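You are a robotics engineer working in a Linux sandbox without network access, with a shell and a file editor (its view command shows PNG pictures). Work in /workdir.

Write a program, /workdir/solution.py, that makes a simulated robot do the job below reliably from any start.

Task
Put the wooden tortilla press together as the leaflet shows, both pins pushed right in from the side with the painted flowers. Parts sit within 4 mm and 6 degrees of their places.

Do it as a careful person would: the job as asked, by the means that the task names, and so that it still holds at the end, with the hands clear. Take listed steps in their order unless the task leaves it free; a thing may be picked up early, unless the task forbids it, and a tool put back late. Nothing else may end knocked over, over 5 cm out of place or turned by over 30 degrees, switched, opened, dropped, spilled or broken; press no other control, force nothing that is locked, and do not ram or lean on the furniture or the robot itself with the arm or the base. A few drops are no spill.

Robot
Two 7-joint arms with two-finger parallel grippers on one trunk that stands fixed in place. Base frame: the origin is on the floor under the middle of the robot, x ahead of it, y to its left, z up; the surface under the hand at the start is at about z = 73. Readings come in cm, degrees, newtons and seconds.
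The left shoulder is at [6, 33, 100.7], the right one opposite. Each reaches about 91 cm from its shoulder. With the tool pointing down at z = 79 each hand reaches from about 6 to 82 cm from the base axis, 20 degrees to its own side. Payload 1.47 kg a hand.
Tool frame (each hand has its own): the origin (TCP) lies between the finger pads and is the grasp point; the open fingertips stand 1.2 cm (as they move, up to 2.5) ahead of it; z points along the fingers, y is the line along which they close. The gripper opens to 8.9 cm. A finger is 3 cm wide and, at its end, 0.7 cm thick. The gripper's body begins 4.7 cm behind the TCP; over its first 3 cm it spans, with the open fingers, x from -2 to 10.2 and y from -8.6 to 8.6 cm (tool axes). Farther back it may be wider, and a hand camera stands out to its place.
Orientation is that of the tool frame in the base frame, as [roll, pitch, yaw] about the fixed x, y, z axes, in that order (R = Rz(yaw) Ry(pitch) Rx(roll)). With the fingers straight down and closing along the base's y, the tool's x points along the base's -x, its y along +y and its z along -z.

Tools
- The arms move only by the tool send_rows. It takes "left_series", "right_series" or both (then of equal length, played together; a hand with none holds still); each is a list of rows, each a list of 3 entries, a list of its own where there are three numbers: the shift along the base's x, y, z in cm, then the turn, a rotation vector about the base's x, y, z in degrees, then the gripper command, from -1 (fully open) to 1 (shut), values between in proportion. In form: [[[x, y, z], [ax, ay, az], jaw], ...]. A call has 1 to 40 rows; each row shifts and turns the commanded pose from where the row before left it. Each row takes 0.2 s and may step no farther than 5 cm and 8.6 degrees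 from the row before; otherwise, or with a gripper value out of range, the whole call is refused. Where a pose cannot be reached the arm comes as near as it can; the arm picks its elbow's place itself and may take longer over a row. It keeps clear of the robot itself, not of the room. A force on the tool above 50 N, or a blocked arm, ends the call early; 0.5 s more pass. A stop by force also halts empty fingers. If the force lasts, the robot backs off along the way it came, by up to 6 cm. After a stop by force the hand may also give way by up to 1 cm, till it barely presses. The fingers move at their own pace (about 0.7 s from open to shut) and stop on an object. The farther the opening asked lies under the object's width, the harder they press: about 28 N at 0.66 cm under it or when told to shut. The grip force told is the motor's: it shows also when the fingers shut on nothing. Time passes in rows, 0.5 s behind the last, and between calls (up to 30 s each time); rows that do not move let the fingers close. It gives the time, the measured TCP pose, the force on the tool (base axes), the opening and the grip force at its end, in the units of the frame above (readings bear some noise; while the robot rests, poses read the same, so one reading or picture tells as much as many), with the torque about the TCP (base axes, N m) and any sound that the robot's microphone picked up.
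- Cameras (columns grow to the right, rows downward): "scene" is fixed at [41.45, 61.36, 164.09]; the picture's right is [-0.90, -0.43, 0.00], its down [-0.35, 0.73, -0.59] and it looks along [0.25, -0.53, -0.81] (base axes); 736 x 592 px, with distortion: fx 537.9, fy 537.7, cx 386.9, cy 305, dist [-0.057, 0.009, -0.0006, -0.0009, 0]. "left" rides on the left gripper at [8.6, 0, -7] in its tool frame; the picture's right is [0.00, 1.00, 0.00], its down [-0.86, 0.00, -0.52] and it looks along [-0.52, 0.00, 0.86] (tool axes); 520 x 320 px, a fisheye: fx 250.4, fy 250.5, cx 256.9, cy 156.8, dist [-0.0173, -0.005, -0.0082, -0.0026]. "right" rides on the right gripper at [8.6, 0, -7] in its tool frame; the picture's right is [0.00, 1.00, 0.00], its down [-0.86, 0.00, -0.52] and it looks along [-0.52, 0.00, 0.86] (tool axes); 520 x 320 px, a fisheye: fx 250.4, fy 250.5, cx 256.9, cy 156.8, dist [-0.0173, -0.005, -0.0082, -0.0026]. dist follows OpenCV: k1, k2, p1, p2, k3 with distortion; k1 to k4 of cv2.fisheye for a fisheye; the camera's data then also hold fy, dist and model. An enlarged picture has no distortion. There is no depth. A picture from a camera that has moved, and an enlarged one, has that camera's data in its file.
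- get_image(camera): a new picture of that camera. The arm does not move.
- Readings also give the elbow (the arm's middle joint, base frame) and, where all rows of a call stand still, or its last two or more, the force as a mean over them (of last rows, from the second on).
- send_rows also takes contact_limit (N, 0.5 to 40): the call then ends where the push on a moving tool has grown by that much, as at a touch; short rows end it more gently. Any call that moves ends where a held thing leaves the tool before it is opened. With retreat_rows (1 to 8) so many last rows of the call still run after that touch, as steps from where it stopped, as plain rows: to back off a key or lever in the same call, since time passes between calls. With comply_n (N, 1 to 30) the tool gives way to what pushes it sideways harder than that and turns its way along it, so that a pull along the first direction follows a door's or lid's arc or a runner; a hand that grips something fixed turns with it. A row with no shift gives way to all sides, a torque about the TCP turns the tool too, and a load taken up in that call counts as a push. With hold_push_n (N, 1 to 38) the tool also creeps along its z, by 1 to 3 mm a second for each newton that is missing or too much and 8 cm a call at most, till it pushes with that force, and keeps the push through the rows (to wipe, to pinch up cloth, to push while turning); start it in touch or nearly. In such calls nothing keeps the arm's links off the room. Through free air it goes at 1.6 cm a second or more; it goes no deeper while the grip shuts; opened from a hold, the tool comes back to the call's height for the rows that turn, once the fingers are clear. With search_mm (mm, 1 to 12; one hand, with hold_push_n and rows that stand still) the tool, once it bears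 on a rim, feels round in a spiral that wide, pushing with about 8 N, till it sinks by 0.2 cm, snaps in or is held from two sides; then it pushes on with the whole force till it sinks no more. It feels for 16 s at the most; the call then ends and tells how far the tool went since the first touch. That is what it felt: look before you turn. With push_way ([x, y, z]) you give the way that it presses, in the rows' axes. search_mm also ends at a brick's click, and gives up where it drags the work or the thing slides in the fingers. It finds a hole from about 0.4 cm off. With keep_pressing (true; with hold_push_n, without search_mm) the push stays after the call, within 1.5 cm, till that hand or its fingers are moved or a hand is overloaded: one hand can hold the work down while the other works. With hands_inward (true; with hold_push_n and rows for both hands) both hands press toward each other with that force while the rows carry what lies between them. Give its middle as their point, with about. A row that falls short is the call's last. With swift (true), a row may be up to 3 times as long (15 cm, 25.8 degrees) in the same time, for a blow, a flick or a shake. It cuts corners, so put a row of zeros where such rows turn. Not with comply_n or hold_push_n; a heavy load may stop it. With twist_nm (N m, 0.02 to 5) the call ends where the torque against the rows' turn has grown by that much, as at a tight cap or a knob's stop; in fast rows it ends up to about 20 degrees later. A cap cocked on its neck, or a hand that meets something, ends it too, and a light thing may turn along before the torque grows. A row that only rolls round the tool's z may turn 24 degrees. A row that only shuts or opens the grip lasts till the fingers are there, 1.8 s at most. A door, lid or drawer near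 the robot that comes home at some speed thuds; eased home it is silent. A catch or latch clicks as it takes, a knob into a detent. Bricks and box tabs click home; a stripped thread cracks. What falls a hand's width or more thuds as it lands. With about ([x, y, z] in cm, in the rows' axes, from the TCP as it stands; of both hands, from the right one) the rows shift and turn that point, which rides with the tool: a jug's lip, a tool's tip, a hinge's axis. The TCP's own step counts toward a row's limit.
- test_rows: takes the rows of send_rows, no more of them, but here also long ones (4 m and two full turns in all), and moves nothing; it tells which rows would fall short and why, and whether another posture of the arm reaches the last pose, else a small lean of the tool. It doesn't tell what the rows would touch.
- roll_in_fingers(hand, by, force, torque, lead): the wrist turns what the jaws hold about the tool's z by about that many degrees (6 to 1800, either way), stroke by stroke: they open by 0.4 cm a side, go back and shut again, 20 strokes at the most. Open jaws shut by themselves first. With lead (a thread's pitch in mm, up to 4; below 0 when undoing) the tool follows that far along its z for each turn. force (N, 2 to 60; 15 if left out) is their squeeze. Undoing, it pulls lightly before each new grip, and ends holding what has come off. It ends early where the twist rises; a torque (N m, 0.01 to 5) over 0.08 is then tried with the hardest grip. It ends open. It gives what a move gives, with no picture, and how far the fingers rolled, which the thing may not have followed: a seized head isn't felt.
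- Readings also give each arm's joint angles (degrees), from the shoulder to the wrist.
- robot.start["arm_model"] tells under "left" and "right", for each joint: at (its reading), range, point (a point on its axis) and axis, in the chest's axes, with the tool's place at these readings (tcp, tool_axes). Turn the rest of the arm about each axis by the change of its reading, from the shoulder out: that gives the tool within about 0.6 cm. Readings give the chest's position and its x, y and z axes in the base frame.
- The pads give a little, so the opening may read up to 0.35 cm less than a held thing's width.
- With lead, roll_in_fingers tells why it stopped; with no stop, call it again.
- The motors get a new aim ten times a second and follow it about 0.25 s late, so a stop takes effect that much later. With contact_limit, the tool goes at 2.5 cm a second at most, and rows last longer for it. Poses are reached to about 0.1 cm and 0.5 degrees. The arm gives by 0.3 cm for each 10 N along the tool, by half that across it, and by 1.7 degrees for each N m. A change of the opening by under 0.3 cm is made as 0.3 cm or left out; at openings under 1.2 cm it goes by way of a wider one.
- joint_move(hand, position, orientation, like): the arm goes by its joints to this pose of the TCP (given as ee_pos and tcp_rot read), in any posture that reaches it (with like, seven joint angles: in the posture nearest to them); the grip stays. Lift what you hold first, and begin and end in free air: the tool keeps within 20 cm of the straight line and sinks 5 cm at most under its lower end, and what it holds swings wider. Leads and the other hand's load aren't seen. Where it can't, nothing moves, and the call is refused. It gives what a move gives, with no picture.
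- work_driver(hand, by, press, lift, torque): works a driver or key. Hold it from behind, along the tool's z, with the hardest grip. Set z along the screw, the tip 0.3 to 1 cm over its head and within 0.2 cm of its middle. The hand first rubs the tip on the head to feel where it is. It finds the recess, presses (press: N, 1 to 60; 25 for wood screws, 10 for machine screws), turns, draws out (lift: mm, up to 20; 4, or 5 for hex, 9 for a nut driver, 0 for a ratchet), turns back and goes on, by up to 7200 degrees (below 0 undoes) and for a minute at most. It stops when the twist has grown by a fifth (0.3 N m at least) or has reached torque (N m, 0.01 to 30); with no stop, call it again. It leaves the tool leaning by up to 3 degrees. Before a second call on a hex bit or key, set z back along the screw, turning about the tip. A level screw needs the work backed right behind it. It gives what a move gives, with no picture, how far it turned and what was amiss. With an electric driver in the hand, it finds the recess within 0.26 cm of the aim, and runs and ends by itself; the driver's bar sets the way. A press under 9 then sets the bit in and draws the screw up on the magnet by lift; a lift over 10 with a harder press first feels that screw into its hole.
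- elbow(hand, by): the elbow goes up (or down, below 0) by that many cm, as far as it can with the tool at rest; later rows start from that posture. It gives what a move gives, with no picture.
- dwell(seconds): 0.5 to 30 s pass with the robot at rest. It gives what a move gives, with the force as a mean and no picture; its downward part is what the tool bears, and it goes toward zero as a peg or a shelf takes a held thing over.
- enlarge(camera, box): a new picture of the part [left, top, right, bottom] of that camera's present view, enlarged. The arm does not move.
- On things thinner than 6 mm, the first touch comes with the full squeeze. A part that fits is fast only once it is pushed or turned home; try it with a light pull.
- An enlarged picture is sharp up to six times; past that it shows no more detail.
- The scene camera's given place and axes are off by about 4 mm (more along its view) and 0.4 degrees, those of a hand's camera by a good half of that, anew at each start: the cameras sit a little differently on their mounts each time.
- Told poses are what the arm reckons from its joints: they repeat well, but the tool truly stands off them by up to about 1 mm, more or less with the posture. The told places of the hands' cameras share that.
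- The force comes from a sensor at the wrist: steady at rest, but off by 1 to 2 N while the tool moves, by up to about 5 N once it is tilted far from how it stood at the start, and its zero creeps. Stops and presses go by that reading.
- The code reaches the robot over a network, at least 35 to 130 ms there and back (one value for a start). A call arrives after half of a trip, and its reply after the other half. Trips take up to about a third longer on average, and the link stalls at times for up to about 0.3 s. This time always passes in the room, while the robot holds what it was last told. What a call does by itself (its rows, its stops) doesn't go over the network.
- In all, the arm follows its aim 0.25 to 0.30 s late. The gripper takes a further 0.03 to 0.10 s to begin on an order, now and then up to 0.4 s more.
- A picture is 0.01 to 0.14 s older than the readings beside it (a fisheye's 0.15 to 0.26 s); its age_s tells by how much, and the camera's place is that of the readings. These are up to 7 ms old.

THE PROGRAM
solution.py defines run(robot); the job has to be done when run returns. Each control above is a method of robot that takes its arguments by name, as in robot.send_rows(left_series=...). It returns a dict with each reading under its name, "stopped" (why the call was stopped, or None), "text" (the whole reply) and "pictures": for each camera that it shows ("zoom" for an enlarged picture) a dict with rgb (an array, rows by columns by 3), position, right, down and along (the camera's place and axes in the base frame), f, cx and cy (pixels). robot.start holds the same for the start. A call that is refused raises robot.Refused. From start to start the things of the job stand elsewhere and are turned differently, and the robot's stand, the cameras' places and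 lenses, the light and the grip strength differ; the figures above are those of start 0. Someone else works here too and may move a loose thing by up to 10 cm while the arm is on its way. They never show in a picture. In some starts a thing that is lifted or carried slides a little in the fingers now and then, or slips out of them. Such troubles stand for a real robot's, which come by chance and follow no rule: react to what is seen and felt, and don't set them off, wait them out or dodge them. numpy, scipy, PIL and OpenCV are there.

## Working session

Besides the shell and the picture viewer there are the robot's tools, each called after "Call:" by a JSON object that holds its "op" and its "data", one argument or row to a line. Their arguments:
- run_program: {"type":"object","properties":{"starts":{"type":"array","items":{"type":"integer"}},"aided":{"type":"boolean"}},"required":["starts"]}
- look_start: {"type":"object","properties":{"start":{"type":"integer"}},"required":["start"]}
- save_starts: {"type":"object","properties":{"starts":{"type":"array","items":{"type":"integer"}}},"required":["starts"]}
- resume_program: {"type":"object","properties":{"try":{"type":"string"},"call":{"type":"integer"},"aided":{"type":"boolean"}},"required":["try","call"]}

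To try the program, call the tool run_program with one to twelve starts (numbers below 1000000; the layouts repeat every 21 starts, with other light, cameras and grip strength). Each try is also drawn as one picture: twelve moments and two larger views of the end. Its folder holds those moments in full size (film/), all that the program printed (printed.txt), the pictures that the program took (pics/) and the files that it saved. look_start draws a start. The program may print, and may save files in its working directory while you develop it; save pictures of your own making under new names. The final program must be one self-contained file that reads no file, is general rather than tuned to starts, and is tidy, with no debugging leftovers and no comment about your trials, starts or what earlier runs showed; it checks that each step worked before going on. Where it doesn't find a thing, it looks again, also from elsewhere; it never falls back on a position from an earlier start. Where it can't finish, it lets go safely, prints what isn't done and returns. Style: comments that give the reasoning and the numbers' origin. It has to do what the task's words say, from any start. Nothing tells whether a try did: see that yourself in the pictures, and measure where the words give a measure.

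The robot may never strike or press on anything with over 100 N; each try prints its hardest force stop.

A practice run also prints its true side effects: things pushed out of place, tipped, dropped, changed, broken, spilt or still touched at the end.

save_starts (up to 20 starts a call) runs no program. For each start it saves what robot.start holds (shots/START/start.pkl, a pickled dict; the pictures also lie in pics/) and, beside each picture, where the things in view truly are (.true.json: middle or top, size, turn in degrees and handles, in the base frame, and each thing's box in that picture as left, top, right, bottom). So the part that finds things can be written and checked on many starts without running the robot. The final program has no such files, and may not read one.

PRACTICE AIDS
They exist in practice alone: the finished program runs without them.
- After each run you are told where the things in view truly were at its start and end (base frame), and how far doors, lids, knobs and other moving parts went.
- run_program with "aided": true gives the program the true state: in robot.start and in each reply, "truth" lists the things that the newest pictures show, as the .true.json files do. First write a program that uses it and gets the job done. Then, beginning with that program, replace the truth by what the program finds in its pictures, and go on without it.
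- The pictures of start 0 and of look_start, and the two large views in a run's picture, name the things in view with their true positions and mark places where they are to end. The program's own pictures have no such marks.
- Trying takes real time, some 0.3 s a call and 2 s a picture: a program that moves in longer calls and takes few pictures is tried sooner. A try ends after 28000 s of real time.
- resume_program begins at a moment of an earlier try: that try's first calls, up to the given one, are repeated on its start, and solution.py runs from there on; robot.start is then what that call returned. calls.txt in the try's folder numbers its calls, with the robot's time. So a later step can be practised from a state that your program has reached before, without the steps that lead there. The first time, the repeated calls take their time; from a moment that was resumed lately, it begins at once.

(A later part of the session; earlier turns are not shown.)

Call:
{"op": "run_program", "data": {
  "starts": [2110,2111,2112,2113,2114,2115,2116,2117,2118,2119,2120]
}}

```text
start 2110: the program ran to its end; ended at 476 s after 327 calls; force stops 0; side effects: none; picture: runs/030_start2110/film.png
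truly, at the start (base frame, cm): short post middle [64.4, -21.9, 77.6], turned 75.0 degrees; short post middle [71.3, -35.8, 77.6], turned 58.0 degrees; tall post middle [66.6, -33.8, 79.0], turned -152.0 degrees; tall post middle [71.5, -20.6, 79.0], turned -62.0 degrees; wooden press plate middle [71.8, 31.9, 76.3], turned 175.0 degrees; wooden press lever middle [34.1, -9.8, 74.3], turned 127.0 degrees; press pin middle [54.1, -20.3, 75.6], turned -90.0 degrees; press pin middle [54.1, -27.3, 75.6], turned -90.0 degrees; wooden press base middle [65.7, -0.2, 75.6], turned -90.0 degrees; press board middle [63.7, -0.2, 74.3], turned -90.0 degrees
truly, at the end (base frame, cm): short post middle [68.2, 11.1, 78.5], turned 90.0 degrees; short post middle [63.2, 11.1, 78.5], turned 90.0 degrees; tall post middle [63.2, -11.5, 79.9], turned 90.0 degrees; tall post middle [68.3, -11.5, 79.9], turned 90.0 degrees; wooden press plate middle [65.8, 2.0, 79.7], turned -90.0 degrees; wooden press lever middle [65.7, 1.9, 83.4], turned -89.0 degrees; press pin middle [65.2, 11.0, 80.6], turned -90.0 degrees; press pin middle [65.0, -11.5, 83.4], turned -90.0 degrees; coconut bar middle [39.0, 69.1, 73.9], turned -175.0 degrees; milk fudge middle [53.0, 70.1, 73.9], turned 176.0 degrees
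truly, parts that move: pink gift box right inner wall turns from 90 (shut) to 0 (open) degrees: 0 at the start, 0 to 0 on the way, 0 at the end; pink gift box right wall top turns from 90 (shut) to 0 (open) degrees: 0 at the start, 0 to 0 on the way, 0 at the end
The press is together.

start 2111: the program ran to its end; ended at 467 s after 325 calls; force stops 0; side effects: none; picture: runs/030_start2111/film.png
truly, at the start (base frame, cm): short post middle [77.4, 3.7, 77.6], turned 15.0 degrees; short post middle [66.9, -34.1, 77.6], turned -165.0 degrees; tall post middle [75.6, -30.2, 79.0], turned -38.0 degrees; tall post middle [72.2, -22.5, 79.0], turned 148.0 degrees; wooden press plate middle [67.0, 28.1, 76.3], turned 76.0 degrees; wooden press lever middle [51.1, -2.6, 75.2], turned -90.0 degrees; press pin middle [54.1, -20.3, 75.6], turned -90.0 degrees; press pin middle [54.1, -27.3, 75.6], turned -90.0 degrees; wooden press base middle [65.7, -0.2, 75.6], turned -90.0 degrees; press board middle [63.7, -0.2, 74.3], turned -90.0 degrees
truly, at the end (base frame, cm): short post middle [68.2, 11.1, 78.5], turned -90.0 degrees; short post middle [63.2, 11.1, 78.5], turned -90.0 degrees; tall post middle [63.1, -11.5, 79.9], turned 90.0 degrees; tall post middle [68.3, -11.5, 79.9], turned -90.0 degrees; wooden press plate middle [65.8, 2.1, 79.7], turned -90.0 degrees; wooden press lever middle [65.8, 1.9, 83.4], turned -89.0 degrees; press pin middle [65.0, -11.5, 83.4], turned -90.0 degrees; press pin middle [65.2, 11.0, 80.6], turned -90.0 degrees; coconut bar middle [39.0, 69.1, 73.9], turned -175.0 degrees; milk fudge middle [53.0, 70.1, 73.9], turned 176.0 degrees
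truly, parts that move: pink gift box right inner wall turns from 90 (shut) to 0 (open) degrees: 0 at the start, 0 to 0 on the way, 0 at the end; pink gift box right wall top turns from 90 (shut) to 0 (open) degrees: 0 at the start, 0 to 0 on the way, 0 at the end
The press is together.

start 2112: the program ran to its end; ended at 727 s after 449 calls; force stops 0; side effects: none; picture: runs/030_start2112/film.png
truly, at the start (base frame, cm): short post middle [70.6, -14.6, 77.6], turned -89.0 degrees; short post middle [80.1, -21.0, 77.6], turned 119.0 degrees; tall post middle [74.3, -27.0, 79.0], turned -139.0 degrees; tall post middle [79.2, -8.1, 79.0], turned 55.0 degrees; wooden press plate middle [71.7, 36.0, 76.3], turned 91.0 degrees; wooden press lever middle [47.2, 12.1, 75.2], turned -110.0 degrees; press pin middle [54.1, -15.3, 75.6], turned -90.0 degrees; press pin middle [54.1, -22.3, 75.6], turned -90.0 degrees; wooden press base middle [65.7, 4.8, 75.6], turned -90.0 degrees; press board middle [63.7, 4.8, 74.3], turned -90.0 degrees
truly, at the end (base frame, cm): short post middle [68.3, 16.1, 78.5], turned -90.0 degrees; short post middle [63.2, 16.1, 78.5], turned 90.0 degrees; tall post middle [68.3, -6.5, 79.9], turned -90.0 degrees; tall post middle [63.2, -6.5, 79.9], turned 90.0 degrees; wooden press plate middle [65.8, 7.1, 79.7], turned -90.0 degrees; wooden press lever middle [65.8, 7.0, 83.4], turned -89.0 degrees; press pin middle [65.2, 16.1, 80.6], turned -90.0 degrees; press pin middle [65.2, -6.4, 83.4], turned -90.0 degrees; coconut bar middle [39.0, 74.1, 73.9], turned -175.0 degrees
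Trying again: the left arm stopped on its way: stopped in row 5 (left hand): the held thing left the tool; the commanded pose is now the measured one.
The press is together.

start 2113: the program ran to its end; ended at 937 s after 606 calls; force stops 0; side effects: none; picture: runs/030_start2113/film.png
truly, at the start (base frame, cm): short post middle [67.7, -25.2, 77.6], turned -90.0 degrees; short post middle [63.2, -41.8, 77.6], turned -12.0 degrees; tall post middle [69.0, -40.5, 79.0], turned 8.0 degrees; tall post middle [78.2, -15.2, 79.0], turned 169.0 degrees; wooden press plate middle [66.6, 30.3, 76.3], turned -57.0 degrees; wooden press lever middle [42.3, -4.0, 74.8], turned 65.0 degrees; press pin middle [54.1, -25.3, 75.6], turned -90.0 degrees; press pin middle [54.1, -32.3, 75.6], turned -90.0 degrees; wooden press base middle [65.7, -5.2, 75.6], turned -90.0 degrees
truly, at the end (base frame, cm): short post middle [68.2, 6.1, 78.5], turned 90.0 degrees; short post middle [63.2, 6.1, 78.5], turned -90.0 degrees; tall post middle [63.1, -16.5, 79.9], turned -90.0 degrees; tall post middle [68.3, -16.5, 79.9], turned -90.0 degrees; wooden press plate middle [65.8, -2.9, 79.7], turned -90.0 degrees; wooden press lever middle [65.7, -3.0, 83.4], turned -89.0 degrees; press pin middle [65.0, 6.1, 80.6], turned -90.0 degrees; press pin middle [65.1, -16.5, 83.3], turned -90.0 degrees; coconut bar middle [39.0, 64.1, 73.9], turned -175.0 degrees; milk fudge middle [53.0, 65.1, 73.9], turned 176.0 degrees; pink gift box right outer wall middle [42.0, 77.4, 73.1], turned to -0.0 degrees (shut 90.0, open 0.0)
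truly, parts that move: pink gift box right inner wall turns from 90 (shut) to 0 (open) degrees: 0 at the start, 0 to 0 on the way, 0 at the end; pink gift box right wall top turns from 90 (shut) to 0 (open) degrees: 0 at the start, 0 to 0 on the way, 0 at the end; pink gift box right front ear turns from 90 (shut) to 0 (open) degrees: -0 at the start, -0 to -0 on the way, -0 at the end; pink gift box right outer wall turns from 90 (shut) to 0 (open) degrees: -0 at the start, -0 to -0 on the way, -0 at the end; pink gift box right lid wing turns from 90 (shut) to 0 (open) degrees: 0 at the start, 0 to 0 on the way, 0 at the end; pink gift box right back ear turns from 90 (shut) to 0 (open) degrees: 0 at the start, 0 to 0 on the way, 0 at the end
Trying again: the right arm stopped on its way: stopped in row 4 (right hand): the held thing left the tool; the commanded pose is now the measured one.
Trying again: the right arm stopped on its way: stopped in row 16 (right hand): the held thing left the tool; the commanded pose is now the measured one.
Trying again: the left arm stopped on its way: stopped in row 22 (left hand): the held thing left the tool; the commanded pose is now the measured one.
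The press is together.

start 2114: the program ran to its end; ended at 631 s after 395 calls; force stops 0; side effects: none; picture: runs/030_start2114/film.png
truly, at the start (base frame, cm): short post middle [64.2, -19.2, 77.6], turned -74.0 degrees; short post middle [65.2, -30.8, 77.6], turned -58.0 degrees; tall post middle [71.6, -37.0, 79.0], turned -179.0 degrees; tall post middle [77.4, -17.4, 79.0], turned -66.0 degrees; wooden press plate middle [66.8, 31.1, 76.3], turned -121.0 degrees; wooden press lever middle [38.1, -7.4, 74.3], turned 79.0 degrees; press pin middle [54.1, -20.3, 75.6], turned -90.0 degrees; press pin middle [54.1, -27.3, 75.6], turned -90.0 degrees; wooden press base middle [65.7, -0.2, 75.6], turned -90.0 degrees; press board middle [63.7, -0.2, 74.3], turned -90.0 degrees
truly, at the end (base frame, cm): short post middle [68.2, 11.0, 78.5], turned -90.0 degrees; short post middle [63.2, 11.1, 78.5], turned 90.0 degrees; tall post middle [68.3, -11.5, 79.9], turned -90.0 degrees; tall post middle [63.2, -11.5, 79.9], turned -90.0 degrees; wooden press plate middle [65.7, 2.1, 79.7], turned -90.0 degrees; wooden press lever middle [65.8, 1.9, 83.4], turned -90.0 degrees; press pin middle [65.2, 11.0, 80.6], turned -90.0 degrees; press pin middle [65.2, -11.6, 83.3], turned -90.0 degrees; coconut bar middle [39.0, 69.1, 73.9], turned -175.0 degrees; milk fudge middle [53.0, 70.1, 73.9], turned 176.0 degrees
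truly, parts that move: pink gift box right inner wall turns from 90 (shut) to 0 (open) degrees: 0 at the start, 0 to 0 on the way, 0 at the end; pink gift box right lid wing turns from 90 (shut) to 0 (open) degrees: 0 at the start, 0 to 0 on the way, 0 at the end; pink gift box right back ear turns from 90 (shut) to 0 (open) degrees: 0 at the start, 0 to 0 on the way, 0 at the end; pink gift box right wall top turns from 90 (shut) to 0 (open) degrees: 0 at the start, 0 to 0 on the way, 0 at the end
Trying again: the fingers didn't get hold of the lever.
The press is together.

start 2115: the program ran to its end; ended at 631 s after 428 calls; force stops 0; side effects: none; picture: runs/030_start2115/film.png
truly, at the start (base frame, cm): short post middle [70.9, -28.3, 77.6], turned -162.0 degrees; short post middle [63.9, -40.8, 77.6], turned -97.0 degrees; tall post middle [76.7, -45.9, 79.0], turned -2.0 degrees; tall post middle [79.5, -16.8, 79.0], turned -104.0 degrees; wooden press plate middle [68.8, 22.1, 76.3], turned -104.0 degrees; wooden press lever middle [47.1, -12.4, 75.2], turned 75.0 degrees; press pin middle [54.1, -30.3, 75.6], turned -90.0 degrees; press pin middle [54.1, -37.3, 75.6], turned -90.0 degrees; wooden press base middle [65.7, -10.2, 75.6], turned -90.0 degrees; press board middle [63.7, -10.2, 74.3], turned -90.0 degrees
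truly, at the end (base frame, cm): short post middle [63.2, 1.1, 78.5], turned -90.0 degrees; short post middle [68.2, 1.1, 78.5], turned 90.0 degrees; tall post middle [68.3, -21.5, 79.9], turned -90.0 degrees; tall post middle [63.2, -21.5, 79.9], turned -88.0 degrees; wooden press plate middle [65.7, -7.9, 79.7], turned -90.0 degrees; wooden press lever middle [65.7, -8.0, 83.4], turned -89.0 degrees; press pin middle [65.1, -21.5, 83.4], turned -90.0 degrees; press pin middle [65.2, 1.1, 80.6], turned -89.0 degrees; coconut bar middle [39.0, 59.1, 73.9], turned -175.0 degrees; milk fudge middle [53.0, 60.1, 73.9], turned 176.0 degrees; pink gift box right outer wall middle [42.0, 72.4, 73.1], turned to -0.0 degrees (shut 90.0, open 0.0)
truly, parts that move: pink gift box right lid wing turns from 90 (shut) to 0 (open) degrees: 0 at the start, 0 to 0 on the way, 0 at the end; pink gift box right inner wall turns from 90 (shut) to 0 (open) degrees: 0 at the start, 0 to 0 on the way, 0 at the end; pink gift box right back ear turns from 90 (shut) to 0 (open) degrees: 0 at the start, 0 to 0 on the way, 0 at the end; pink gift box right wall top turns from 90 (shut) to 0 (open) degrees: 0 at the start, 0 to 0 on the way, 0 at the end; pink gift box right front ear turns from 90 (shut) to 0 (open) degrees: -0 at the start, -0 to -0 on the way, -0 at the end; pink gift box right outer wall turns from 90 (shut) to 0 (open) degrees: -0 at the start, -0 to -0 on the way, -0 at the end; pink gift box tuck flap turns from 90 (shut) to 0 (open) degrees: -0 at the start, -0 to -0 on the way, -0 at the end
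Trying again: the right arm stopped on its way: stopped in row 4 (right hand): the held thing left the tool; the commanded pose is now the measured one.
The press is together.

start 2116: the program ran to its end; ended at 473 s after 324 calls; force stops 0; side effects: none; picture: runs/030_start2116/film.png
truly, at the start (base frame, cm): short post middle [72.7, -20.2, 77.6], turned -90.0 degrees; short post middle [85.5, -29.8, 77.6], turned 135.0 degrees; tall post middle [69.7, -30.3, 79.0], turned 83.0 degrees; tall post middle [68.6, -19.9, 79.0], turned -20.0 degrees; wooden press plate middle [71.4, 29.8, 76.3], turned -13.0 degrees; wooden press lever middle [43.8, -5.7, 74.9], turned -16.0 degrees; press pin middle [59.1, -20.3, 75.6], turned -90.0 degrees; press pin middle [59.1, -27.3, 75.6], turned -90.0 degrees; wooden press base middle [70.7, -0.2, 75.6], turned -90.0 degrees
truly, at the end (base frame, cm): short post middle [68.2, 11.1, 78.5], turned -90.0 degrees; short post middle [73.2, 11.1, 78.5], turned 90.0 degrees; tall post middle [68.2, -11.5, 79.9], turned -90.0 degrees; tall post middle [73.3, -11.5, 79.9], turned 90.0 degrees; wooden press plate middle [70.8, 2.1, 79.7], turned -90.0 degrees; wooden press lever middle [70.8, 1.9, 83.4], turned -89.0 degrees; press pin middle [70.2, 11.1, 80.6], turned -90.0 degrees; press pin middle [70.2, -11.5, 83.3], turned -90.0 degrees; coconut bar middle [44.0, 69.1, 73.9], turned -175.0 degrees
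truly, parts that move: pink gift box right inner wall turns from 90 (shut) to 0 (open) degrees: 0 at the start, 0 to 0 on the way, 0 at the end
The press is together.

start 2117: the program ran to its end; ended at 633 s after 416 calls; force stops 0; side effects: none; picture: runs/030_start2117/film.png
truly, at the start (base frame, cm): short post middle [79.1, -6.6, 77.6], turned -52.0 degrees; short post middle [71.8, -29.3, 77.6], turned -128.0 degrees; tall post middle [66.9, -32.3, 79.0], turned 33.0 degrees; tall post middle [75.2, -20.2, 79.0], turned -90.0 degrees; wooden press plate middle [66.9, 32.4, 76.3], turned 118.0 degrees; wooden press lever middle [43.9, 7.1, 74.8], turned 83.0 degrees; press pin middle [54.1, -20.3, 75.6], turned -90.0 degrees; press pin middle [54.1, -27.3, 75.6], turned -90.0 degrees
truly, at the end (base frame, cm): short post middle [68.2, 11.1, 78.5], turned -90.0 degrees; short post middle [63.2, 11.1, 78.5], turned -90.0 degrees; tall post middle [68.3, -11.5, 79.9], turned -90.0 degrees; tall post middle [63.1, -11.5, 79.9], turned -90.0 degrees; wooden press plate middle [65.7, 2.1, 79.7], turned -90.0 degrees; wooden press lever middle [65.8, 2.0, 83.4], turned -89.0 degrees; press pin middle [65.2, 11.1, 80.6], turned -90.0 degrees; press pin middle [65.1, -11.5, 83.3], turned -90.0 degrees; coconut bar middle [39.0, 69.1, 73.9], turned -175.0 degrees; milk fudge middle [53.0, 70.1, 73.9], turned 176.0 degrees
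truly, parts that move: pink gift box right inner wall turns from 90 (shut) to 0 (open) degrees: 0 at the start, 0 to 0 on the way, 0 at the end; pink gift box right lid wing turns from 90 (shut) to 0 (open) degrees: 0 at the start, 0 to 0 on the way, 0 at the end; pink gift box right back ear turns from 90 (shut) to 0 (open) degrees: 0 at the start, 0 to 0 on the way, 0 at the end; pink gift box right wall top turns from 90 (shut) to 0 (open) degrees: 0 at the start, 0 to 0 on the way, 0 at the end
Trying again: the left arm stopped on its way: stopped in row 4 (left hand): the held thing left the tool; the commanded pose is now the measured one.
The press is together.

start 2118: the program ran to its end; ended at 717 s after 478 calls; force stops 0; side effects: none; picture: runs/030_start2118/film.png
truly, at the start (base frame, cm): short post middle [77.5, -6.5, 77.6], turned 102.0 degrees; short post middle [69.6, -43.8, 77.6], turned -86.0 degrees; tall post middle [74.5, -40.3, 79.0], turned -36.0 degrees; tall post middle [75.2, -30.2, 79.0], turned -90.0 degrees; wooden press plate middle [61.7, 22.3, 76.3], turned 107.0 degrees; wooden press lever middle [43.2, -21.8, 74.6], turned -85.0 degrees; press pin middle [54.1, -30.3, 75.6], turned -90.0 degrees; press pin middle [54.1, -37.3, 75.6], turned -90.0 degrees; wooden press base middle [65.7, -10.2, 75.6], turned -90.0 degrees; press board middle [63.7, -10.2, 74.3], turned -90.0 degrees
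truly, at the end (base frame, cm): short post middle [63.2, 1.1, 78.5], turned 90.0 degrees; short post middle [68.2, 1.1, 78.5], turned -90.0 degrees; tall post middle [68.3, -21.5, 79.9], turned -90.0 degrees; tall post middle [63.2, -21.5, 79.9], turned -90.0 degrees; wooden press plate middle [65.8, -8.0, 79.7], turned -90.0 degrees; wooden press lever middle [65.8, -8.0, 83.4], turned -89.0 degrees; press pin middle [65.2, -21.5, 83.3], turned -90.0 degrees; press pin middle [65.2, 1.1, 80.6], turned -90.0 degrees; coconut bar middle [39.0, 59.1, 73.9], turned -175.0 degrees; milk fudge middle [53.0, 60.1, 73.9], turned 176.0 degrees; pink gift box right outer wall middle [42.0, 72.4, 73.1], turned to -0.0 degrees (shut 90.0, open 0.0)
truly, parts that move: pink gift box right lid wing turns from 90 (shut) to 0 (open) degrees: 0 at the start, 0 to 0 on the way, 0 at the end; pink gift box right inner wall turns from 90 (shut) to 0 (open) degrees: 0 at the start, 0 to 0 on the way, 0 at the end; pink gift box right back ear turns from 90 (shut) to 0 (open) degrees: 0 at the start, 0 to 0 on the way, 0 at the end; pink gift box right wall top turns from 90 (shut) to 0 (open) degrees: 0 at the start, 0 to 0 on the way, 0 at the end; pink gift box right front ear turns from 90 (shut) to 0 (open) degrees: -0 at the start, -0 to -0 on the way, -0 at the end; pink gift box right outer wall turns from 90 (shut) to 0 (open) degrees: -0 at the start, -0 to -0 on the way, -0 at the end; pink gift box tuck flap turns from 90 (shut) to 0 (open) degrees: -0 at the start, -0 to -0 on the way, -0 at the end
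Trying again: the short post has slipped out.
Trying again: the short post has slipped out.
The press is together.

start 2119: the program ran to its end; ended at 608 s after 405 calls; force stops 0; side effects: none; picture: runs/030_start2119/film.png
truly, at the start (base frame, cm): short post middle [70.4, -21.9, 77.6], turned -125.0 degrees; short post middle [69.6, -34.9, 77.6], turned 149.0 degrees; tall post middle [79.3, -26.2, 79.0], turned -138.0 degrees; tall post middle [75.2, -20.2, 79.0], turned -90.0 degrees; wooden press plate middle [61.9, 29.4, 76.3], turned 86.0 degrees; wooden press lever middle [46.3, -2.4, 75.2], turned -62.0 degrees; press pin middle [54.1, -20.3, 75.6], turned -90.0 degrees; press pin middle [54.1, -27.3, 75.6], turned -90.0 degrees; wooden press base middle [65.7, -0.2, 75.6], turned -90.0 degrees; press board middle [63.7, -0.2, 74.3], turned -90.0 degrees
truly, at the end (base frame, cm): short post middle [63.2, 11.1, 78.5], turned -90.0 degrees; short post middle [68.2, 11.1, 78.5], turned 90.0 degrees; tall post middle [68.3, -11.5, 79.9], turned -90.0 degrees; tall post middle [63.2, -11.5, 79.9], turned -90.0 degrees; wooden press plate middle [65.8, 2.1, 79.7], turned -90.0 degrees; wooden press lever middle [65.8, 2.0, 83.4], turned -90.0 degrees; press pin middle [65.1, 11.1, 80.6], turned -90.0 degrees; press pin middle [65.2, -11.5, 83.3], turned -90.0 degrees; coconut bar middle [39.0, 69.1, 73.9], turned -175.0 degrees; milk fudge middle [53.0, 70.1, 73.9], turned 176.0 degrees; pink gift box right inner wall middle [42.0, 76.8, 73.1], turned to 0.0 degrees (shut 90.0, open 0.0); pink gift box right wall top middle [42.0, 79.6, 73.1], turned to 0.0 degrees (shut 90.0, open 0.0)
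truly, parts that move: pink gift box right inner wall turns from 90 (shut) to 0 (open) degrees: 0 at the start, 0 to 0 on the way, 0 at the end; pink gift box right wall top turns from 90 (shut) to 0 (open) degrees: 0 at the start, 0 to 0 on the way, 0 at the end; pink gift box right lid wing turns from 90 (shut) to 0 (open) degrees: 0 at the start, 0 to 0 on the way, 0 at the end; pink gift box right back ear turns from 90 (shut) to 0 (open) degrees: 0 at the start, 0 to 0 on the way, 0 at the end
Trying again: the tall post has slipped out.
The press is together.

start 2120: the program ran to its end; ended at 507 s after 335 calls; force stops 0; side effects: none; picture: runs/030_start2120/film.png
truly, at the start (base frame, cm): short post middle [78.6, -11.6, 77.6], turned 76.0 degrees; short post middle [67.7, -37.1, 77.6], turned -144.0 degrees; tall post middle [73.6, -36.1, 79.0], turned 47.0 degrees; tall post middle [75.2, -20.2, 79.0], turned -90.0 degrees; wooden press plate middle [69.2, 34.5, 76.3], turned 162.0 degrees; wooden press lever middle [43.5, 10.2, 74.3], turned -92.0 degrees; press pin middle [54.1, -20.3, 75.6], turned -90.0 degrees; press pin middle [54.1, -27.3, 75.6], turned -90.0 degrees; wooden press base middle [65.7, -0.2, 75.6], turned -90.0 degrees; press board middle [63.7, -0.2, 74.3], turned -90.0 degrees
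truly, at the end (base frame, cm): short post middle [68.2, 11.1, 78.5], turned 90.0 degrees; short post middle [63.2, 11.1, 78.5], turned -90.0 degrees; tall post middle [68.3, -11.5, 79.9], turned 90.0 degrees; tall post middle [63.2, -11.5, 79.9], turned -90.0 degrees; wooden press plate middle [65.8, 2.1, 79.7], turned -90.0 degrees; wooden press lever middle [65.8, 2.0, 83.4], turned -90.0 degrees; press pin middle [65.0, 11.0, 80.6], turned -90.0 degrees; press pin middle [65.1, -11.5, 83.3], turned -90.0 degrees; coconut bar middle [39.0, 69.1, 73.9], turned -175.0 degrees; milk fudge middle [53.0, 70.1, 73.9], turned 176.0 degrees; pink gift box right inner wall middle [42.0, 76.8, 73.1], turned to 0.0 degrees (shut 90.0, open 0.0)
truly, parts that move: pink gift box right inner wall turns from 90 (shut) to 0 (open) degrees: 0 at the start, 0 to 0 on the way, 0 at the end
The press is together.
```

```bash
cd /workdir; for s in 2112 2113 2114 2115 2117 2118 2119; do echo == $s; ls runs/030_start$s | tr '\n' ' '; echo; cat runs/030_start$s/printed.txt | cut -c1-200; done; head -30 runs/030_start2113/calls.txt | cut -c1-220
```

```text
== 2112
calls.txt film film.png pics printed.txt solution.py 
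Trying again: the left arm stopped on its way: stopped in row 5 (left hand): the held thing left the tool; the commanded pose is now the measured one.
The press is together.
== 2113
calls.txt film film.png pics printed.txt solution.py 
Trying again: the right arm stopped on its way: stopped in row 4 (right hand): the held thing left the tool; the commanded pose is now the measured one.
Trying again: the right arm stopped on its way: stopped in row 16 (right hand): the held thing left the tool; the commanded pose is now the measured one.
Trying again: the left arm stopped on its way: stopped in row 22 (left hand): the held thing left the tool; the commanded pose is now the measured one.
The press is together.
== 2114
calls.txt film film.png pics printed.txt solution.py 
Trying again: the fingers didn't get hold of the lever.
The press is together.
== 2115
calls.txt film film.png pics printed.txt solution.py 
Trying again: the right arm stopped on its way: stopped in row 4 (right hand): the held thing left the tool; the commanded pose is now the measured one.
The press is together.
== 2117
calls.txt film film.png pics printed.txt solution.py 
Trying again: the left arm stopped on its way: stopped in row 4 (left hand): the held thing left the tool; the commanded pose is now the measured one.
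The press is together.
== 2118
calls.txt film film.png pics printed.txt solution.py 
Trying again: the short post has slipped out.
Trying again: the short post has slipped out.
The press is together.
== 2119
calls.txt film film.png pics printed.txt solution.py 
Trying again: the tall post has slipped out.
The press is together.
1 0.1 s test_rows
2 8.7 s send_rows
3 12.3 s send_rows
4 13.6 s elbow
5 13.7 s test_rows
6 16.3 s send_rows
7 16.3 s get_image
8 16.4 s test_rows
9 18.8 s send_rows
10 18.9 s get_image
11 19.0 s test_rows
12 22.0 s send_rows
13 22.1 s get_image
14 22.2 s test_rows
15 25.4 s send_rows
16 25.4 s get_image
17 25.5 s test_rows
18 32.0 s send_rows
19 33.4 s elbow
20 33.5 s get_image
21 33.6 s test_rows
22 37.2 s send_rows
23 37.2 s get_image
24 37.3 s test_rows
25 40.2 s send_rows
26 40.2 s get_image
27 40.3 s test_rows
28 45.3 s send_rows
29 46.7 s elbow
30 46.8 s test_rows
```

View /workdir/runs/030_start2113/film.png

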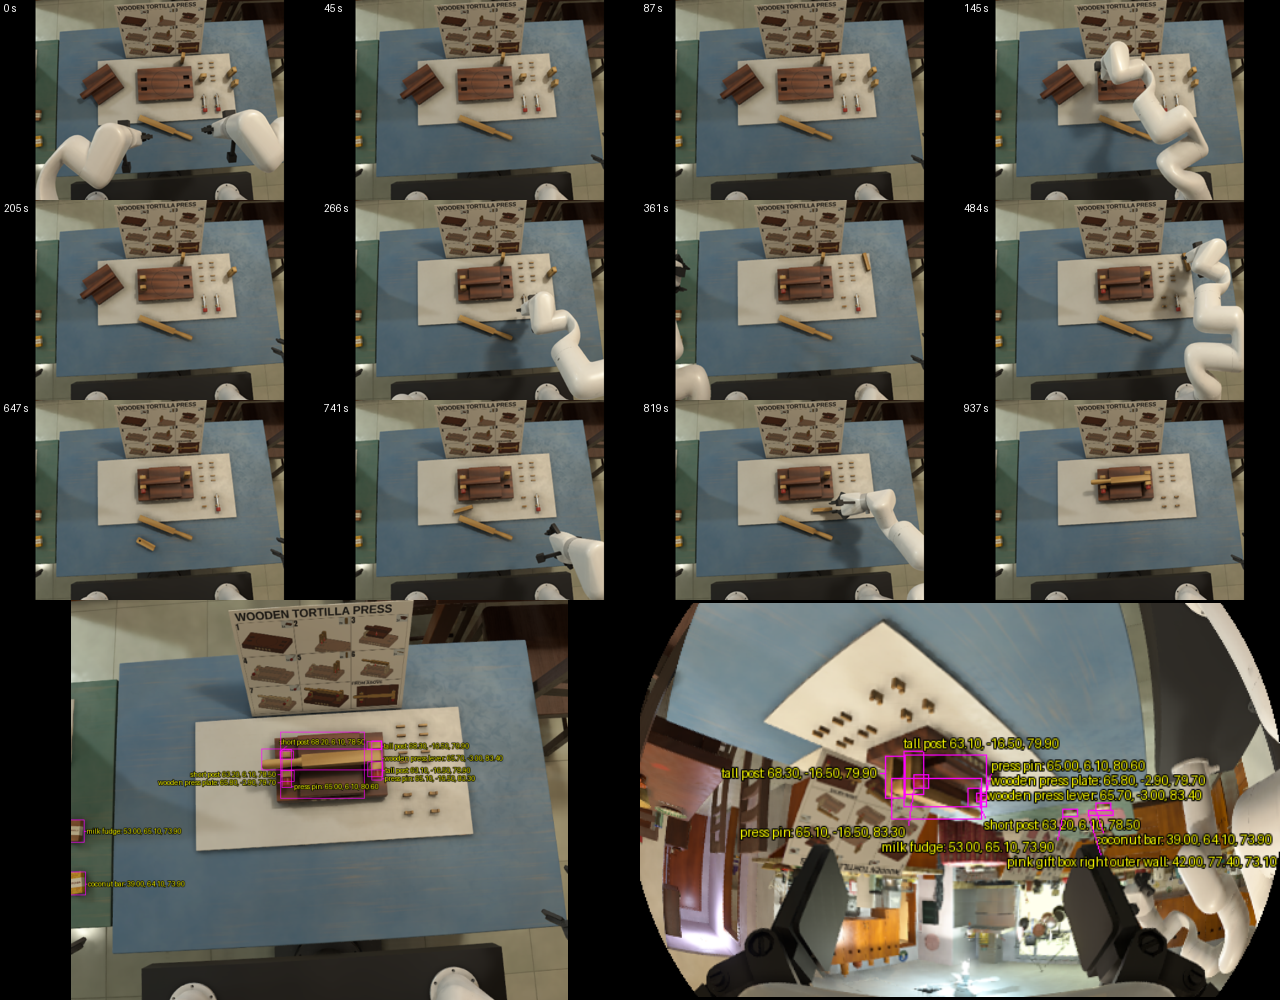

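```bash
cd /workdir; cp solution.py dev/clean_v8.py; cp -r dev/src dev/src_v8; cat dev/dbg.py; cat dev/sumry.py; cat dev/src/40_robot.py
```

```text
# ======================= DEV ONLY =======================
import pickle, time, traceback
np.set_printoptions(precision=2,suppress=True,linewidth=200)
LOG=open('log.txt','w'); NPIC=[0]
def log(*a): print(*a,file=LOG,flush=True)
def draw(view,bodies,hide,scale=1):
    im=cv2.resize(view.picture['rgb'][:,:,::-1],None,fx=scale,fy=scale,interpolation=cv2.INTER_CUBIC)
    for shape,T in bodies:
        if len(shape.points):
            e=Edges(view,loose(shape,T,1,1),hide,0.05)
            if not e.count: continue
            good=((np.abs(e.misses()[0])<np.hypot(0.05*e.scale,.9)[:,None])*e.weight).max(1)>.15
            for u,g in zip(e.pixels,good): cv2.circle(im,(int((u[0]+.5)*scale),int((u[1]+.5)*scale)),0,(0,255,0) if g else (255,0,255),-1)
    return im
def sheet(views,bodies,name):
    ims=[draw(v,bodies,bodies) for v in views]; h=max(i.shape[0] for i in ims)
    NPIC[0]+=1; f=f'd{NPIC[0]:03d}_{name}.jpg'
    cv2.imwrite(f,np.hstack([np.pad(i,((0,h-i.shape[0]),(0,0),(0,0))) for i in ims]),[1,93]); return f
def p6(T): return np.r_[T[:3,3],rotvec(T)]
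class Spy:
    def __init__(s,r): s.r=r; s.start=r.start; s.Refused=r.Refused; s.n=0; s.pics=[]; CUR['spy']=s; s.truth=list(r.start.get('truth') or [])
    def __getattr__(s,name):
        def call(**k):
            s.n+=1; r=getattr(s.r,name)(**k)
            if r.get('truth'):
                new=r['truth']; s.truth=new+[t for t in s.truth if all(np.linalg.norm(np.subtract(t['centre'],u['centre']))>.01 for u in new)][:12]
            if name in('get_image','enlarge'):
                for key,p in r['pictures'].items():
                    s.pics.append({**{a:b for a,b in p.items() if a!='rgb'},'key':key}); p['idx']=len(s.pics)-1
            if name not in('get_image','enlarge','test_rows'):
                h=k.get('hand') or ('left' if 'left_series' in k else 'right'); rows=k.get(h+'_series',[])
                o={a:b for a,b in k.items() if 'series' not in a}
                extra=[l for l in r['text'].split('\n') if not l.startswith(('left_','right_','time','chest','left joints','right joints'))]
                log(f"   #{s.n} t{r['time']:.0f} {name} {h[0]} n{len(rows)} {o} at",np.array(r[h+'_ee_pos']),'F',np.array(r[h+'_ft_force']),'M',np.array(r[h+'_moment']),'w',r[h+'_gripper_width'],'J',np.array(r[h+'_joint angles']).round().astype(int),'STOP' if r['stopped'] else '',' | '.join(extra)[:300])
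            elif name=='test_rows' and 'fall short' in r['text']: log('   test_rows:',r['text'][:300])
            return r
        return call
def wrap_method(cls,name,after=None,before=None):
    f=getattr(cls,name)
    def g(self,*a,**k):
        if before: before(self,*a,**k)
        r=f(self,*a,**k)
        if after: after(self,r,*a,**k)
        return r
    setattr(cls,name,g)
CUR={}; FITS=[]
_fit=fit
def fit(views,targets,*a,**k):
    _fit(views,targets,*a,**k); FITS.append([views,targets]); del FITS[:-400]
    if len(FITS)>1: FITS[-2][0]=None
def last_fit(p):
    return next((e for _,ts in FITS[::-1] for e in ts if e.shape is p.shape and gap(e.T,p.T,p.shape.middle)[0]<.7),Estimate(SAME,0,0))
def after_plan(self,m,step):
    CUR['move']=m
    log(f"== {step.text}: {m.part.kind.name} {m.arm.name} cost {m.cost-REGRASP:.1f} w{m.entry.width}{'' if m.entry is m.grasp else ' ASKEW'} from",m.part.T[:3,3],'to',m.to[:3,3],'final' if m.step else 'stopover','tilt %.0f'%angle_between((m.part.T@m.entry.T)[:3,2],-Z))
wrap_method(Planner,'next_move',after_plan)
def off6(b,step,T):
    D=inv(b.press@step.goal)@T
    return p6(D@(turned(Z,180) if D[0,0]<0 else SAME))
def terr(b,part,T):
    c=apply(T,part.shape.middle); n=part.kind.name.split()[0]
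    return next((c-t['centre'] for t in b.rig.robot.truth if n in t['name'] and np.linalg.norm(c-t['centre'])<2.5),'?')
def after_measure(self,r,m):
    held,others=r; views=FITS[-1][0]; base=FITS[-1][1][1]; b=self.bench; arm,step,part=m.arm,m.step,m.part
    f=sheet(views,b.screens(part,*others)+[(e.shape,e.T) for e in (held,*others.values())],'meas')
    log(f"  meas {f[:4]} sup {held.support:.2f}/{held.seen:.0f} base {base.support:.2f}",*(['slip',p6(arm.grip@m.grasp.T)] if arm.load else ['free']),'off',off6(b,step,held.T),'err',terr(b,part,held.T),*[f'{off6(b,p.step,e.T)[:3]}{e.support:.1f}' for p,e in others.items()])
def after_understand(self,r,views):
    log('== survey',self.surveys,'base',self.press[:3,3],'%.1f'%heading(self.press[:3,0]),sheet(views[-1:],self.screens(),'surv'))
    for p in self.parts:
        if p.step is None: log('  ',p.kind.name,*(['LOST'] if p.T is None else [apply(p.T,p.shape.middle),'tilt %.0f'%angle_between(p.T[:3,2],Z),'sup %.2f'%last_fit(p).support,'err',terr(self,p,p.T)]))
wrap_method(Bench,'understand',after_understand)
_print=print
def print(*a,**k):
    _print(*a,**k)
    if 'file' not in k: log('!!',*a)
wrap_method(Job,'measure',after_measure)
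wrap_method(Job,'pick',lambda self,r,m: log('  picked slip',p6(m.arm.grip@m.grasp.T)))
wrap_method(Bench,'confirm',lambda self,r,views,parts: log('  confirm',sheet(views[-2:],self.screens(),'conf'),*[f'{p.kind.name[:2]}:'+('LOST' if p.T is None else '%.2f/%d'%(last_fit(p).support,last_fit(p).seen)) for p in parts]))
SNAPS=[]
def snap(kind,b,m=None,**extra):
    rig=b.rig; P=b.parts
    SNAPS.append(dict(kind=kind,site=b.site,press=b.press,parts=[(p.T,STEPS.index(p.step) if p.step else None) for p in P],
        cams={n:(c.white,c.mount.x) for n,c in rig.cameras.items()},state={k:v for k,v in rig.state.items() if k not in('pictures','truth')},
        arms=[(P.index(a.load) if a.load else None,a.grip) for a in rig.arms],npic=len(rig.robot.pics),n=rig.robot.n,d=NPIC[0]+1,
        move=m and (P.index(m.part),m.arm.name,m.grasp.T,m.grasp.width,m.to,STEPS.index(m.step) if m.step else None,m.origin),**extra))
def snap_truth(*a,**k): SNAPS[-1]['truth']=CUR['spy'].truth
wrap_method(Job,'measure',snap_truth,lambda self,m: snap('measure',self.bench,m))
wrap_method(Bench,'understand',lambda self,r,v:log('  mounts',*[c.mount.x for c in self.rig.cameras.values()]),lambda self,views: snap('survey',self,views=[(v.picture['idx'],v.state) for v in views],truth=CUR['spy'].truth))
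wrap_method(Rig,'view',lambda self,r,*a: setattr(r,'state',{k:v for k,v in self.state.items() if k not in('pictures','truth')}))
def before_load(self,m,views=None):
    if views is None: snap('load',self.bench,m,grips=list(m.grips))
def after_load(self,r,m,views=None):
    if views is None:
        snap_truth(); log('  load',sheet(FITS[-1][0],self.bench.screens(),'load'),'sup %.2f/%d'%(r.support,r.seen),p6(m.arm.grip@m.grasp.T),'err',terr(self.bench,m.part,r.T))
wrap_method(Job,'see_load',after_load,before_load)
def after_close(self,r,m):
    snap_truth(); p=m.part
    log('  close',p.T[:3,3],'up',p.T[2,:3],'sup %.2f'%last_fit(p).support,'moved',p6(inv(m.origin)@p.T),'err',terr(self.bench,p,p.T))
wrap_method(Job,'look_closely',after_close,lambda self,m: snap('close',self.bench,m))
_run=run
def run(robot):
    t0=time.process_time()
    try: _run(Spy(robot))
    except Exception as e:
        log(traceback.format_exc()); print('EXC',repr(e)[:150])
    pickle.dump((SNAPS,CUR['spy'].pics,{k:v for k,v in robot.start.items() if k!='pictures'},{n:{a:b for a,b in p.items() if a!='rgb'} for n,p in robot.start['pictures'].items()}),open('snaps.pkl','wb'))
    log('cpu',time.process_time()-t0)
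# sumry.py runs... : one line per move
import sys,re
for d in sys.argv[1:]:
    L=open(d+'/log.txt').read().split('\n'); print('#####',d); cur=None
    def flush():
        if cur: print(cur['h'],'| m%d'%cur['m'],'sup %.2f'%cur['sup'],'b%.2f'%cur['b'],'F%.0f'%cur['F'],'c%d'%cur['c'],cur['slip'],cur['free'],*cur['x'])
    for l in L:
        if l.startswith('== '):
            flush()
            m=re.match(r'== (.*?): (\w+).* (left|right) cost (\S+) (w\S+) .* (final|stopover) tilt (\d+)',l)
            cur=dict(h=f'{m[1][:11]:11s} {m[2][:2]} {m[3][0]} {m[4]:>4s} {m[5]} {m[6][0]} {m[7]:>2s}' if m else l[:12],m=0,sup=1,b=1,F=0,c=0,slip='',free='',x=[])
        elif not cur: continue
        elif l.startswith('!!') and 'together' not in l: cur['x'].append(l[:70])
        elif 'meas d' in l or 'picked slip' in l:
            m=re.search(r'sup (\S+)/\d+ base (\S+)',l)
            if m: cur['m']+=1; cur['sup']=min(cur['sup'],float(m[1])); cur['b']=min(cur['b'],float(m[2]))
            m=re.search(r'slip \[(.*?)\]',l)
            if m:
                v=[float(x) for x in m[1].split()]
                if max(map(abs,v[:3]))>.35 or max(map(abs,v[3:]))>2.5: cur['slip']+=('P' if 'picked' in l else 'S')+'(%.1f,%.1f,%.0f)'%(v[0],v[2],v[4])
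            m=re.search(r'free off \[(.*?)\]',l)
            if m:
                v=[float(x) for x in m[1].split()]; cur['free']+=' off%.2f/%.1f'%(sum(x*x for x in v[:3])**.5,sum(x*x for x in v[3:])**.5)
        elif 'send_rows' in l:
            v=[float(x) for x in re.search(r' F \[(.*?)\]',l)[1].split()]; cur['F']=max(cur['F'],sum(x*x for x in v)**.5); cur['c']+='STOP' in l
    flush()


# --------------------------------------------------------------------------
# The arms
# --------------------------------------------------------------------------

class Trouble(Exception):
    """A step didn't work out; the caller looks again and tries anew."""


TOUCH = 6.0                             # N; well over the 1 to 2 N that the sensor is off in motion
TOOL_DOWN = np.diag([-1.0, 1, -1])      # fingers down, the camera on the robot's side


def tool_pose(at, yaw=0.0, swing=(0, 0, 0)):
    return pose(at, swing) @ turned(Z, yaw) @ pose(turn=TOOL_DOWN)


def swing_and_yaw(T):
    """Splits a tool's orientation into its lean from the vertical and its yaw."""
    swing = unit(np.cross(-Z, T[:3, 2])) * angle_between(-Z, T[:3, 2])
    return swing, heading((pose(turn=-swing) @ T)[:3, 0]) - 180


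def glide(A, B, step=3.5, turn=7.0, extra_yaw=0.0):
    """The poses after A on a straight line to B. Lean and yaw change evenly, and
    extra_yaw of a full turn takes the long way round."""
    (swing_a, yaw_a), (swing_b, yaw_b) = swing_and_yaw(A), swing_and_yaw(B)
    shift, swing, yaw = B[:3, 3] - A[:3, 3], swing_b - swing_a, wrap(yaw_b - yaw_a) + extra_yaw
    count = int(max(np.linalg.norm(shift) / step, (np.linalg.norm(swing) + abs(yaw)) / turn)) + 1
    return [tool_pose(A[:3, 3] + s * shift, yaw_a + s * yaw, swing_a + s * swing)
            for s in np.arange(1, count + 1) / count]


def limb(a, b, radius):
    """A rod round the line from a to b, standing for a link of an arm."""
    ball = radius * unit([v for v in itertools.product((-1, 0, 1), repeat=3) if any(v)])
    return Shape().solid(np.vstack([a + ball, b + ball])).done(), np.eye(4)


class Arm:
    # From the arm model: shoulder to elbow, elbow to wrist, the wrist's offsets
    # along and across the tool, and the forearm axis's angle to its link.
    UPPER, FORE, ALONG, ACROSS, CRANK = 29.77, 35.12, 24.7, 7.6, np.radians(12.75)

    def __init__(self, rig, name):
        self.rig, self.name, self.side = rig, name, 1 if name == "left" else -1
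        self.model = rig.robot.start["arm_model"][name]
        self.chest = pose(rig.state["chest position"], np.transpose(rig.state["chest axes"]))
        self.shoulder = apply(self.chest, self.model["point"][0])
        self.jaw = -1.0
        self.load = None          # the part in the fingers
        self.grip = None          # and its pose in the tool frame
        self.failures = []        # tool poses that didn't work out
        # Out of the other arm's way, and leaning so that its camera watches the press.
        self.park = tool_pose((31, 48 * self.side, 103), -55 * self.side,
                              apply(turned(Z, -55 * self.side), -42 * Y))

    def reading(self, what):
        return np.array(self.rig.state[f"{self.name}_{what}"], float)

    @property
    def T(self):
        return pose(self.reading("ee_pos"),
                    Rotation.from_euler("xyz", self.reading("tcp_rot"), degrees=True).as_matrix())

    @property
    def opening(self):
        return float(self.reading("gripper_width"))

    @property
    def force(self):
        return self.reading("ft_force")

    def bodies(self):
        """The hand and the links as they stand now."""
        moved, points = self.chest, []
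        for point, axis, change in zip(self.model["point"], self.model["axis"],
                                       self.reading("joint angles") - self.model["at"]):
            points.append(apply(moved, point))
            moved = moved @ pose(point) @ turned(axis, change) @ pose(-np.array(point))
        hub = apply(self.T, -self.ALONG * Z)
        return [(hand_shape(round(self.opening, 1)), self.T), limb(points[0], points[3], 12),
                limb(points[3], points[4], 10), limb(points[4], hub, 6.5)]

    def posture(self, poses):
        """For each tool pose, with the elbow up: the spare reach (cm), the
        wrist's bend, and the last joint's angle. A straight or side-turned wrist
        counts as no bend, as the arm swings its elbow about wildly there."""
        poses = np.asarray(poses)
        z = poses[:, :3, 2]
        hub = poses[:, :3, 3] - self.ALONG * z - self.shoulder

        def across(v):
            return unit(v - z * (v * z).sum(1, keepdims=True))

        outward = offset = across(hub * [1, 1, 0] + 0.3 * np.linalg.norm(hub, axis=1, keepdims=True) * Z)
        for _ in range(6):
            wrist = hub - self.ACROSS * offset
            d = np.linalg.norm(wrist, axis=1)
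            inner = np.arccos(np.clip((d ** 2 + self.FORE ** 2 - self.UPPER ** 2) / (2 * d * self.FORE), -1, 1))
            pitch = (np.arcsin(wrist[:, 2] / d) - inner - self.CRANK)[:, None]
            forearm = unit(wrist * [1, 1, 0]) * np.cos(pitch) + Z * np.sin(pitch)
            offset = across(forearm)
        bend = np.degrees(np.arccos((forearm * z).sum(1).clip(-1, 1))) * ((offset * outward).sum(1) > 0.3)
        roll = np.degrees(np.arctan2((offset * poses[:, :3, 1]).sum(1), (offset * poses[:, :3, 0]).sum(1)))
        return self.UPPER + self.FORE - d, bend * (d > 17), roll * self.side

    def strain(self, poses):
        """0 for an easy pose, more near the arm's limits, the other arm's shoulder
        and parked hand or a pose that has failed, and infinite beyond the limits."""
        spare, bend, roll = self.posture(poses)
        other, tcp, z = self.rig.other(self), poses[:, :3, 3], poses[:, :3, 2]
        apart = np.minimum(np.linalg.norm(tcp - 12 * z - other.park[:3, 3], axis=1),
                           np.linalg.norm(tcp - self.ALONG * z - other.shoulder, axis=1))
        cost = (np.maximum(3.5 - spare, 0) / 2 + np.maximum(28 - bend, 0) / 12
                + np.maximum(np.abs(roll) - 165, 0) / 20 + np.maximum(36 - apart, 0) / 4)
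        for T in self.failures:
            cost += 3 * (np.abs(poses - T) < [0.3, 0.3, 0.3, 4]).all((1, 2))
        return np.where((spare > 0.9) & (bend > 16) & (apart > 28), cost, np.inf)

    def pulled_in(self, T):
        """The pose, drawn towards the shoulder as far as the reach demands."""
        while self.posture([T])[0][0] < 1.5:
            T = shifted(T, unit(self.shoulder - T[:3, 3]) * [0.5, 0.5, 0])
        return T

    def sweep(self, stations):
        """Poses from here through the stations. Where the last joint would run into
        its stop, the leg after the first station turns the other way round."""
        def through(extra_yaw):
            legs = zip([self.T] + stations, stations)
            return [T for k, (A, B) in enumerate(legs) for T in glide(A, B, extra_yaw=extra_yaw * (k == 1))]

        rolls = np.r_[self.reading("joint angles")[6], self.posture(through(0))[2]]
        return through(-360 * self.side * np.round(np.unwrap(rolls, period=360)[-1] / 360))

    def raise_elbow(self):
        """An elbow that has swung aside stays there, and would cost reach later."""
        hub = apply(self.T, -self.ALONG * Z) - self.shoulder
        if abs((self.reading("elbow") - self.shoulder) @ unit(np.cross(hub, Z))) > 7:
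            self.rig.state = self.rig.robot.elbow(hand=self.name, by=25)

    def rows(self, poses, jaw):
        rows, last = [], self.T
        for T in poses:
            rows.append([(T[:3, 3] - last[:3, 3]).tolist(), rotvec(T @ inv(last)).tolist(), float(jaw)])
            last = T
        return rows

    def reaches(self, poses):
        """Asks the robot whether it can follow the poses. Long rows will do for that."""
        stride = len(poses) // 38 + 1
        rows = self.rows(poses[::-stride][::-1], self.jaw)
        try:
            return "fall short" not in self.rig.robot.test_rows(**{self.name + "_series": rows})["text"]
        except self.rig.robot.Refused:
            return False

    def follow(self, poses, opening=None, **options):
        """Plays the poses, and tells why the arm stopped, if it did."""
        if opening is not None:
            self.jaw = float(np.clip(1 - 2 * opening / FULL_OPENING, -1, 1))
        rows = self.rows(poses, self.jaw)
        for first in range(0, len(rows), 40):
            self.rig.state = self.rig.robot.send_rows(
                **{self.name + "_series": rows[first:first + 40]}, **options)
            if self.rig.state["stopped"]:
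                return self.rig.state["stopped"]
        return None

    def go(self, T, step=1.5, **options):
        """A straight move that comes to rest, since pictures lag the arm."""
        return self.follow(glide(self.T, T, step, min(4 * step, 7)) + [T], **options)

    def fingers(self, opening):
        self.follow([self.T], opening)


class Rig:
    """The robot's two arms and three cameras."""

    def __init__(self, robot):
        self.robot, self.state = robot, robot.start
        self.left, self.right = self.arms = Arm(self, "left"), Arm(self, "right")
        self.cameras = {name: Camera(name != "scene") for name in ("scene", "left", "right")}
        self.wide = {name: self.view(name, picture) for name, picture in robot.start["pictures"].items()}
        self.lens = {arm.name: inv(arm.T) @ self.wide[arm.name].told for arm in self.arms}

    def other(self, arm):
        return self.left if arm is self.right else self.right

    def view(self, name, picture):
        bodies, pads = [], None
        for arm in self.arms:
            if arm.name == name:
                bodies.append((hand_shape(round(arm.opening, 1), False), arm.T))
                pads = loose(pad_edges(arm.opening), arm.T, 0, 0)
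            else:
                bodies += arm.bodies()
        return View(picture, self.cameras[name], bodies, pads)

    def look(self, name):
        return self.view(name, self.robot.get_image(camera=name)["pictures"][name])

    def zoom(self, arm, points):
        """An enlarged picture round the points. Its box counts in undistorted pixels."""
        wide = copy.copy(self.wide[arm.name])
        wide.picture, wide.told = {**wide.picture, "model": None}, arm.T @ self.lens[arm.name]
        pixels = wide.project(points)[0].clip(0, wide.size)
        low, high = pixels.min(0), pixels.max(0)
        half = np.clip((high - low) / 2 + 8, wide.size.min() / 9, wide.size / 2)
        middle = np.clip((low + high) / 2, half, wide.size - half)
        reply = self.robot.enlarge(camera=arm.name, box=[int(v) for v in np.r_[middle - half, middle + half]])
        return self.view(arm.name, reply["pictures"]["zoom"])
```

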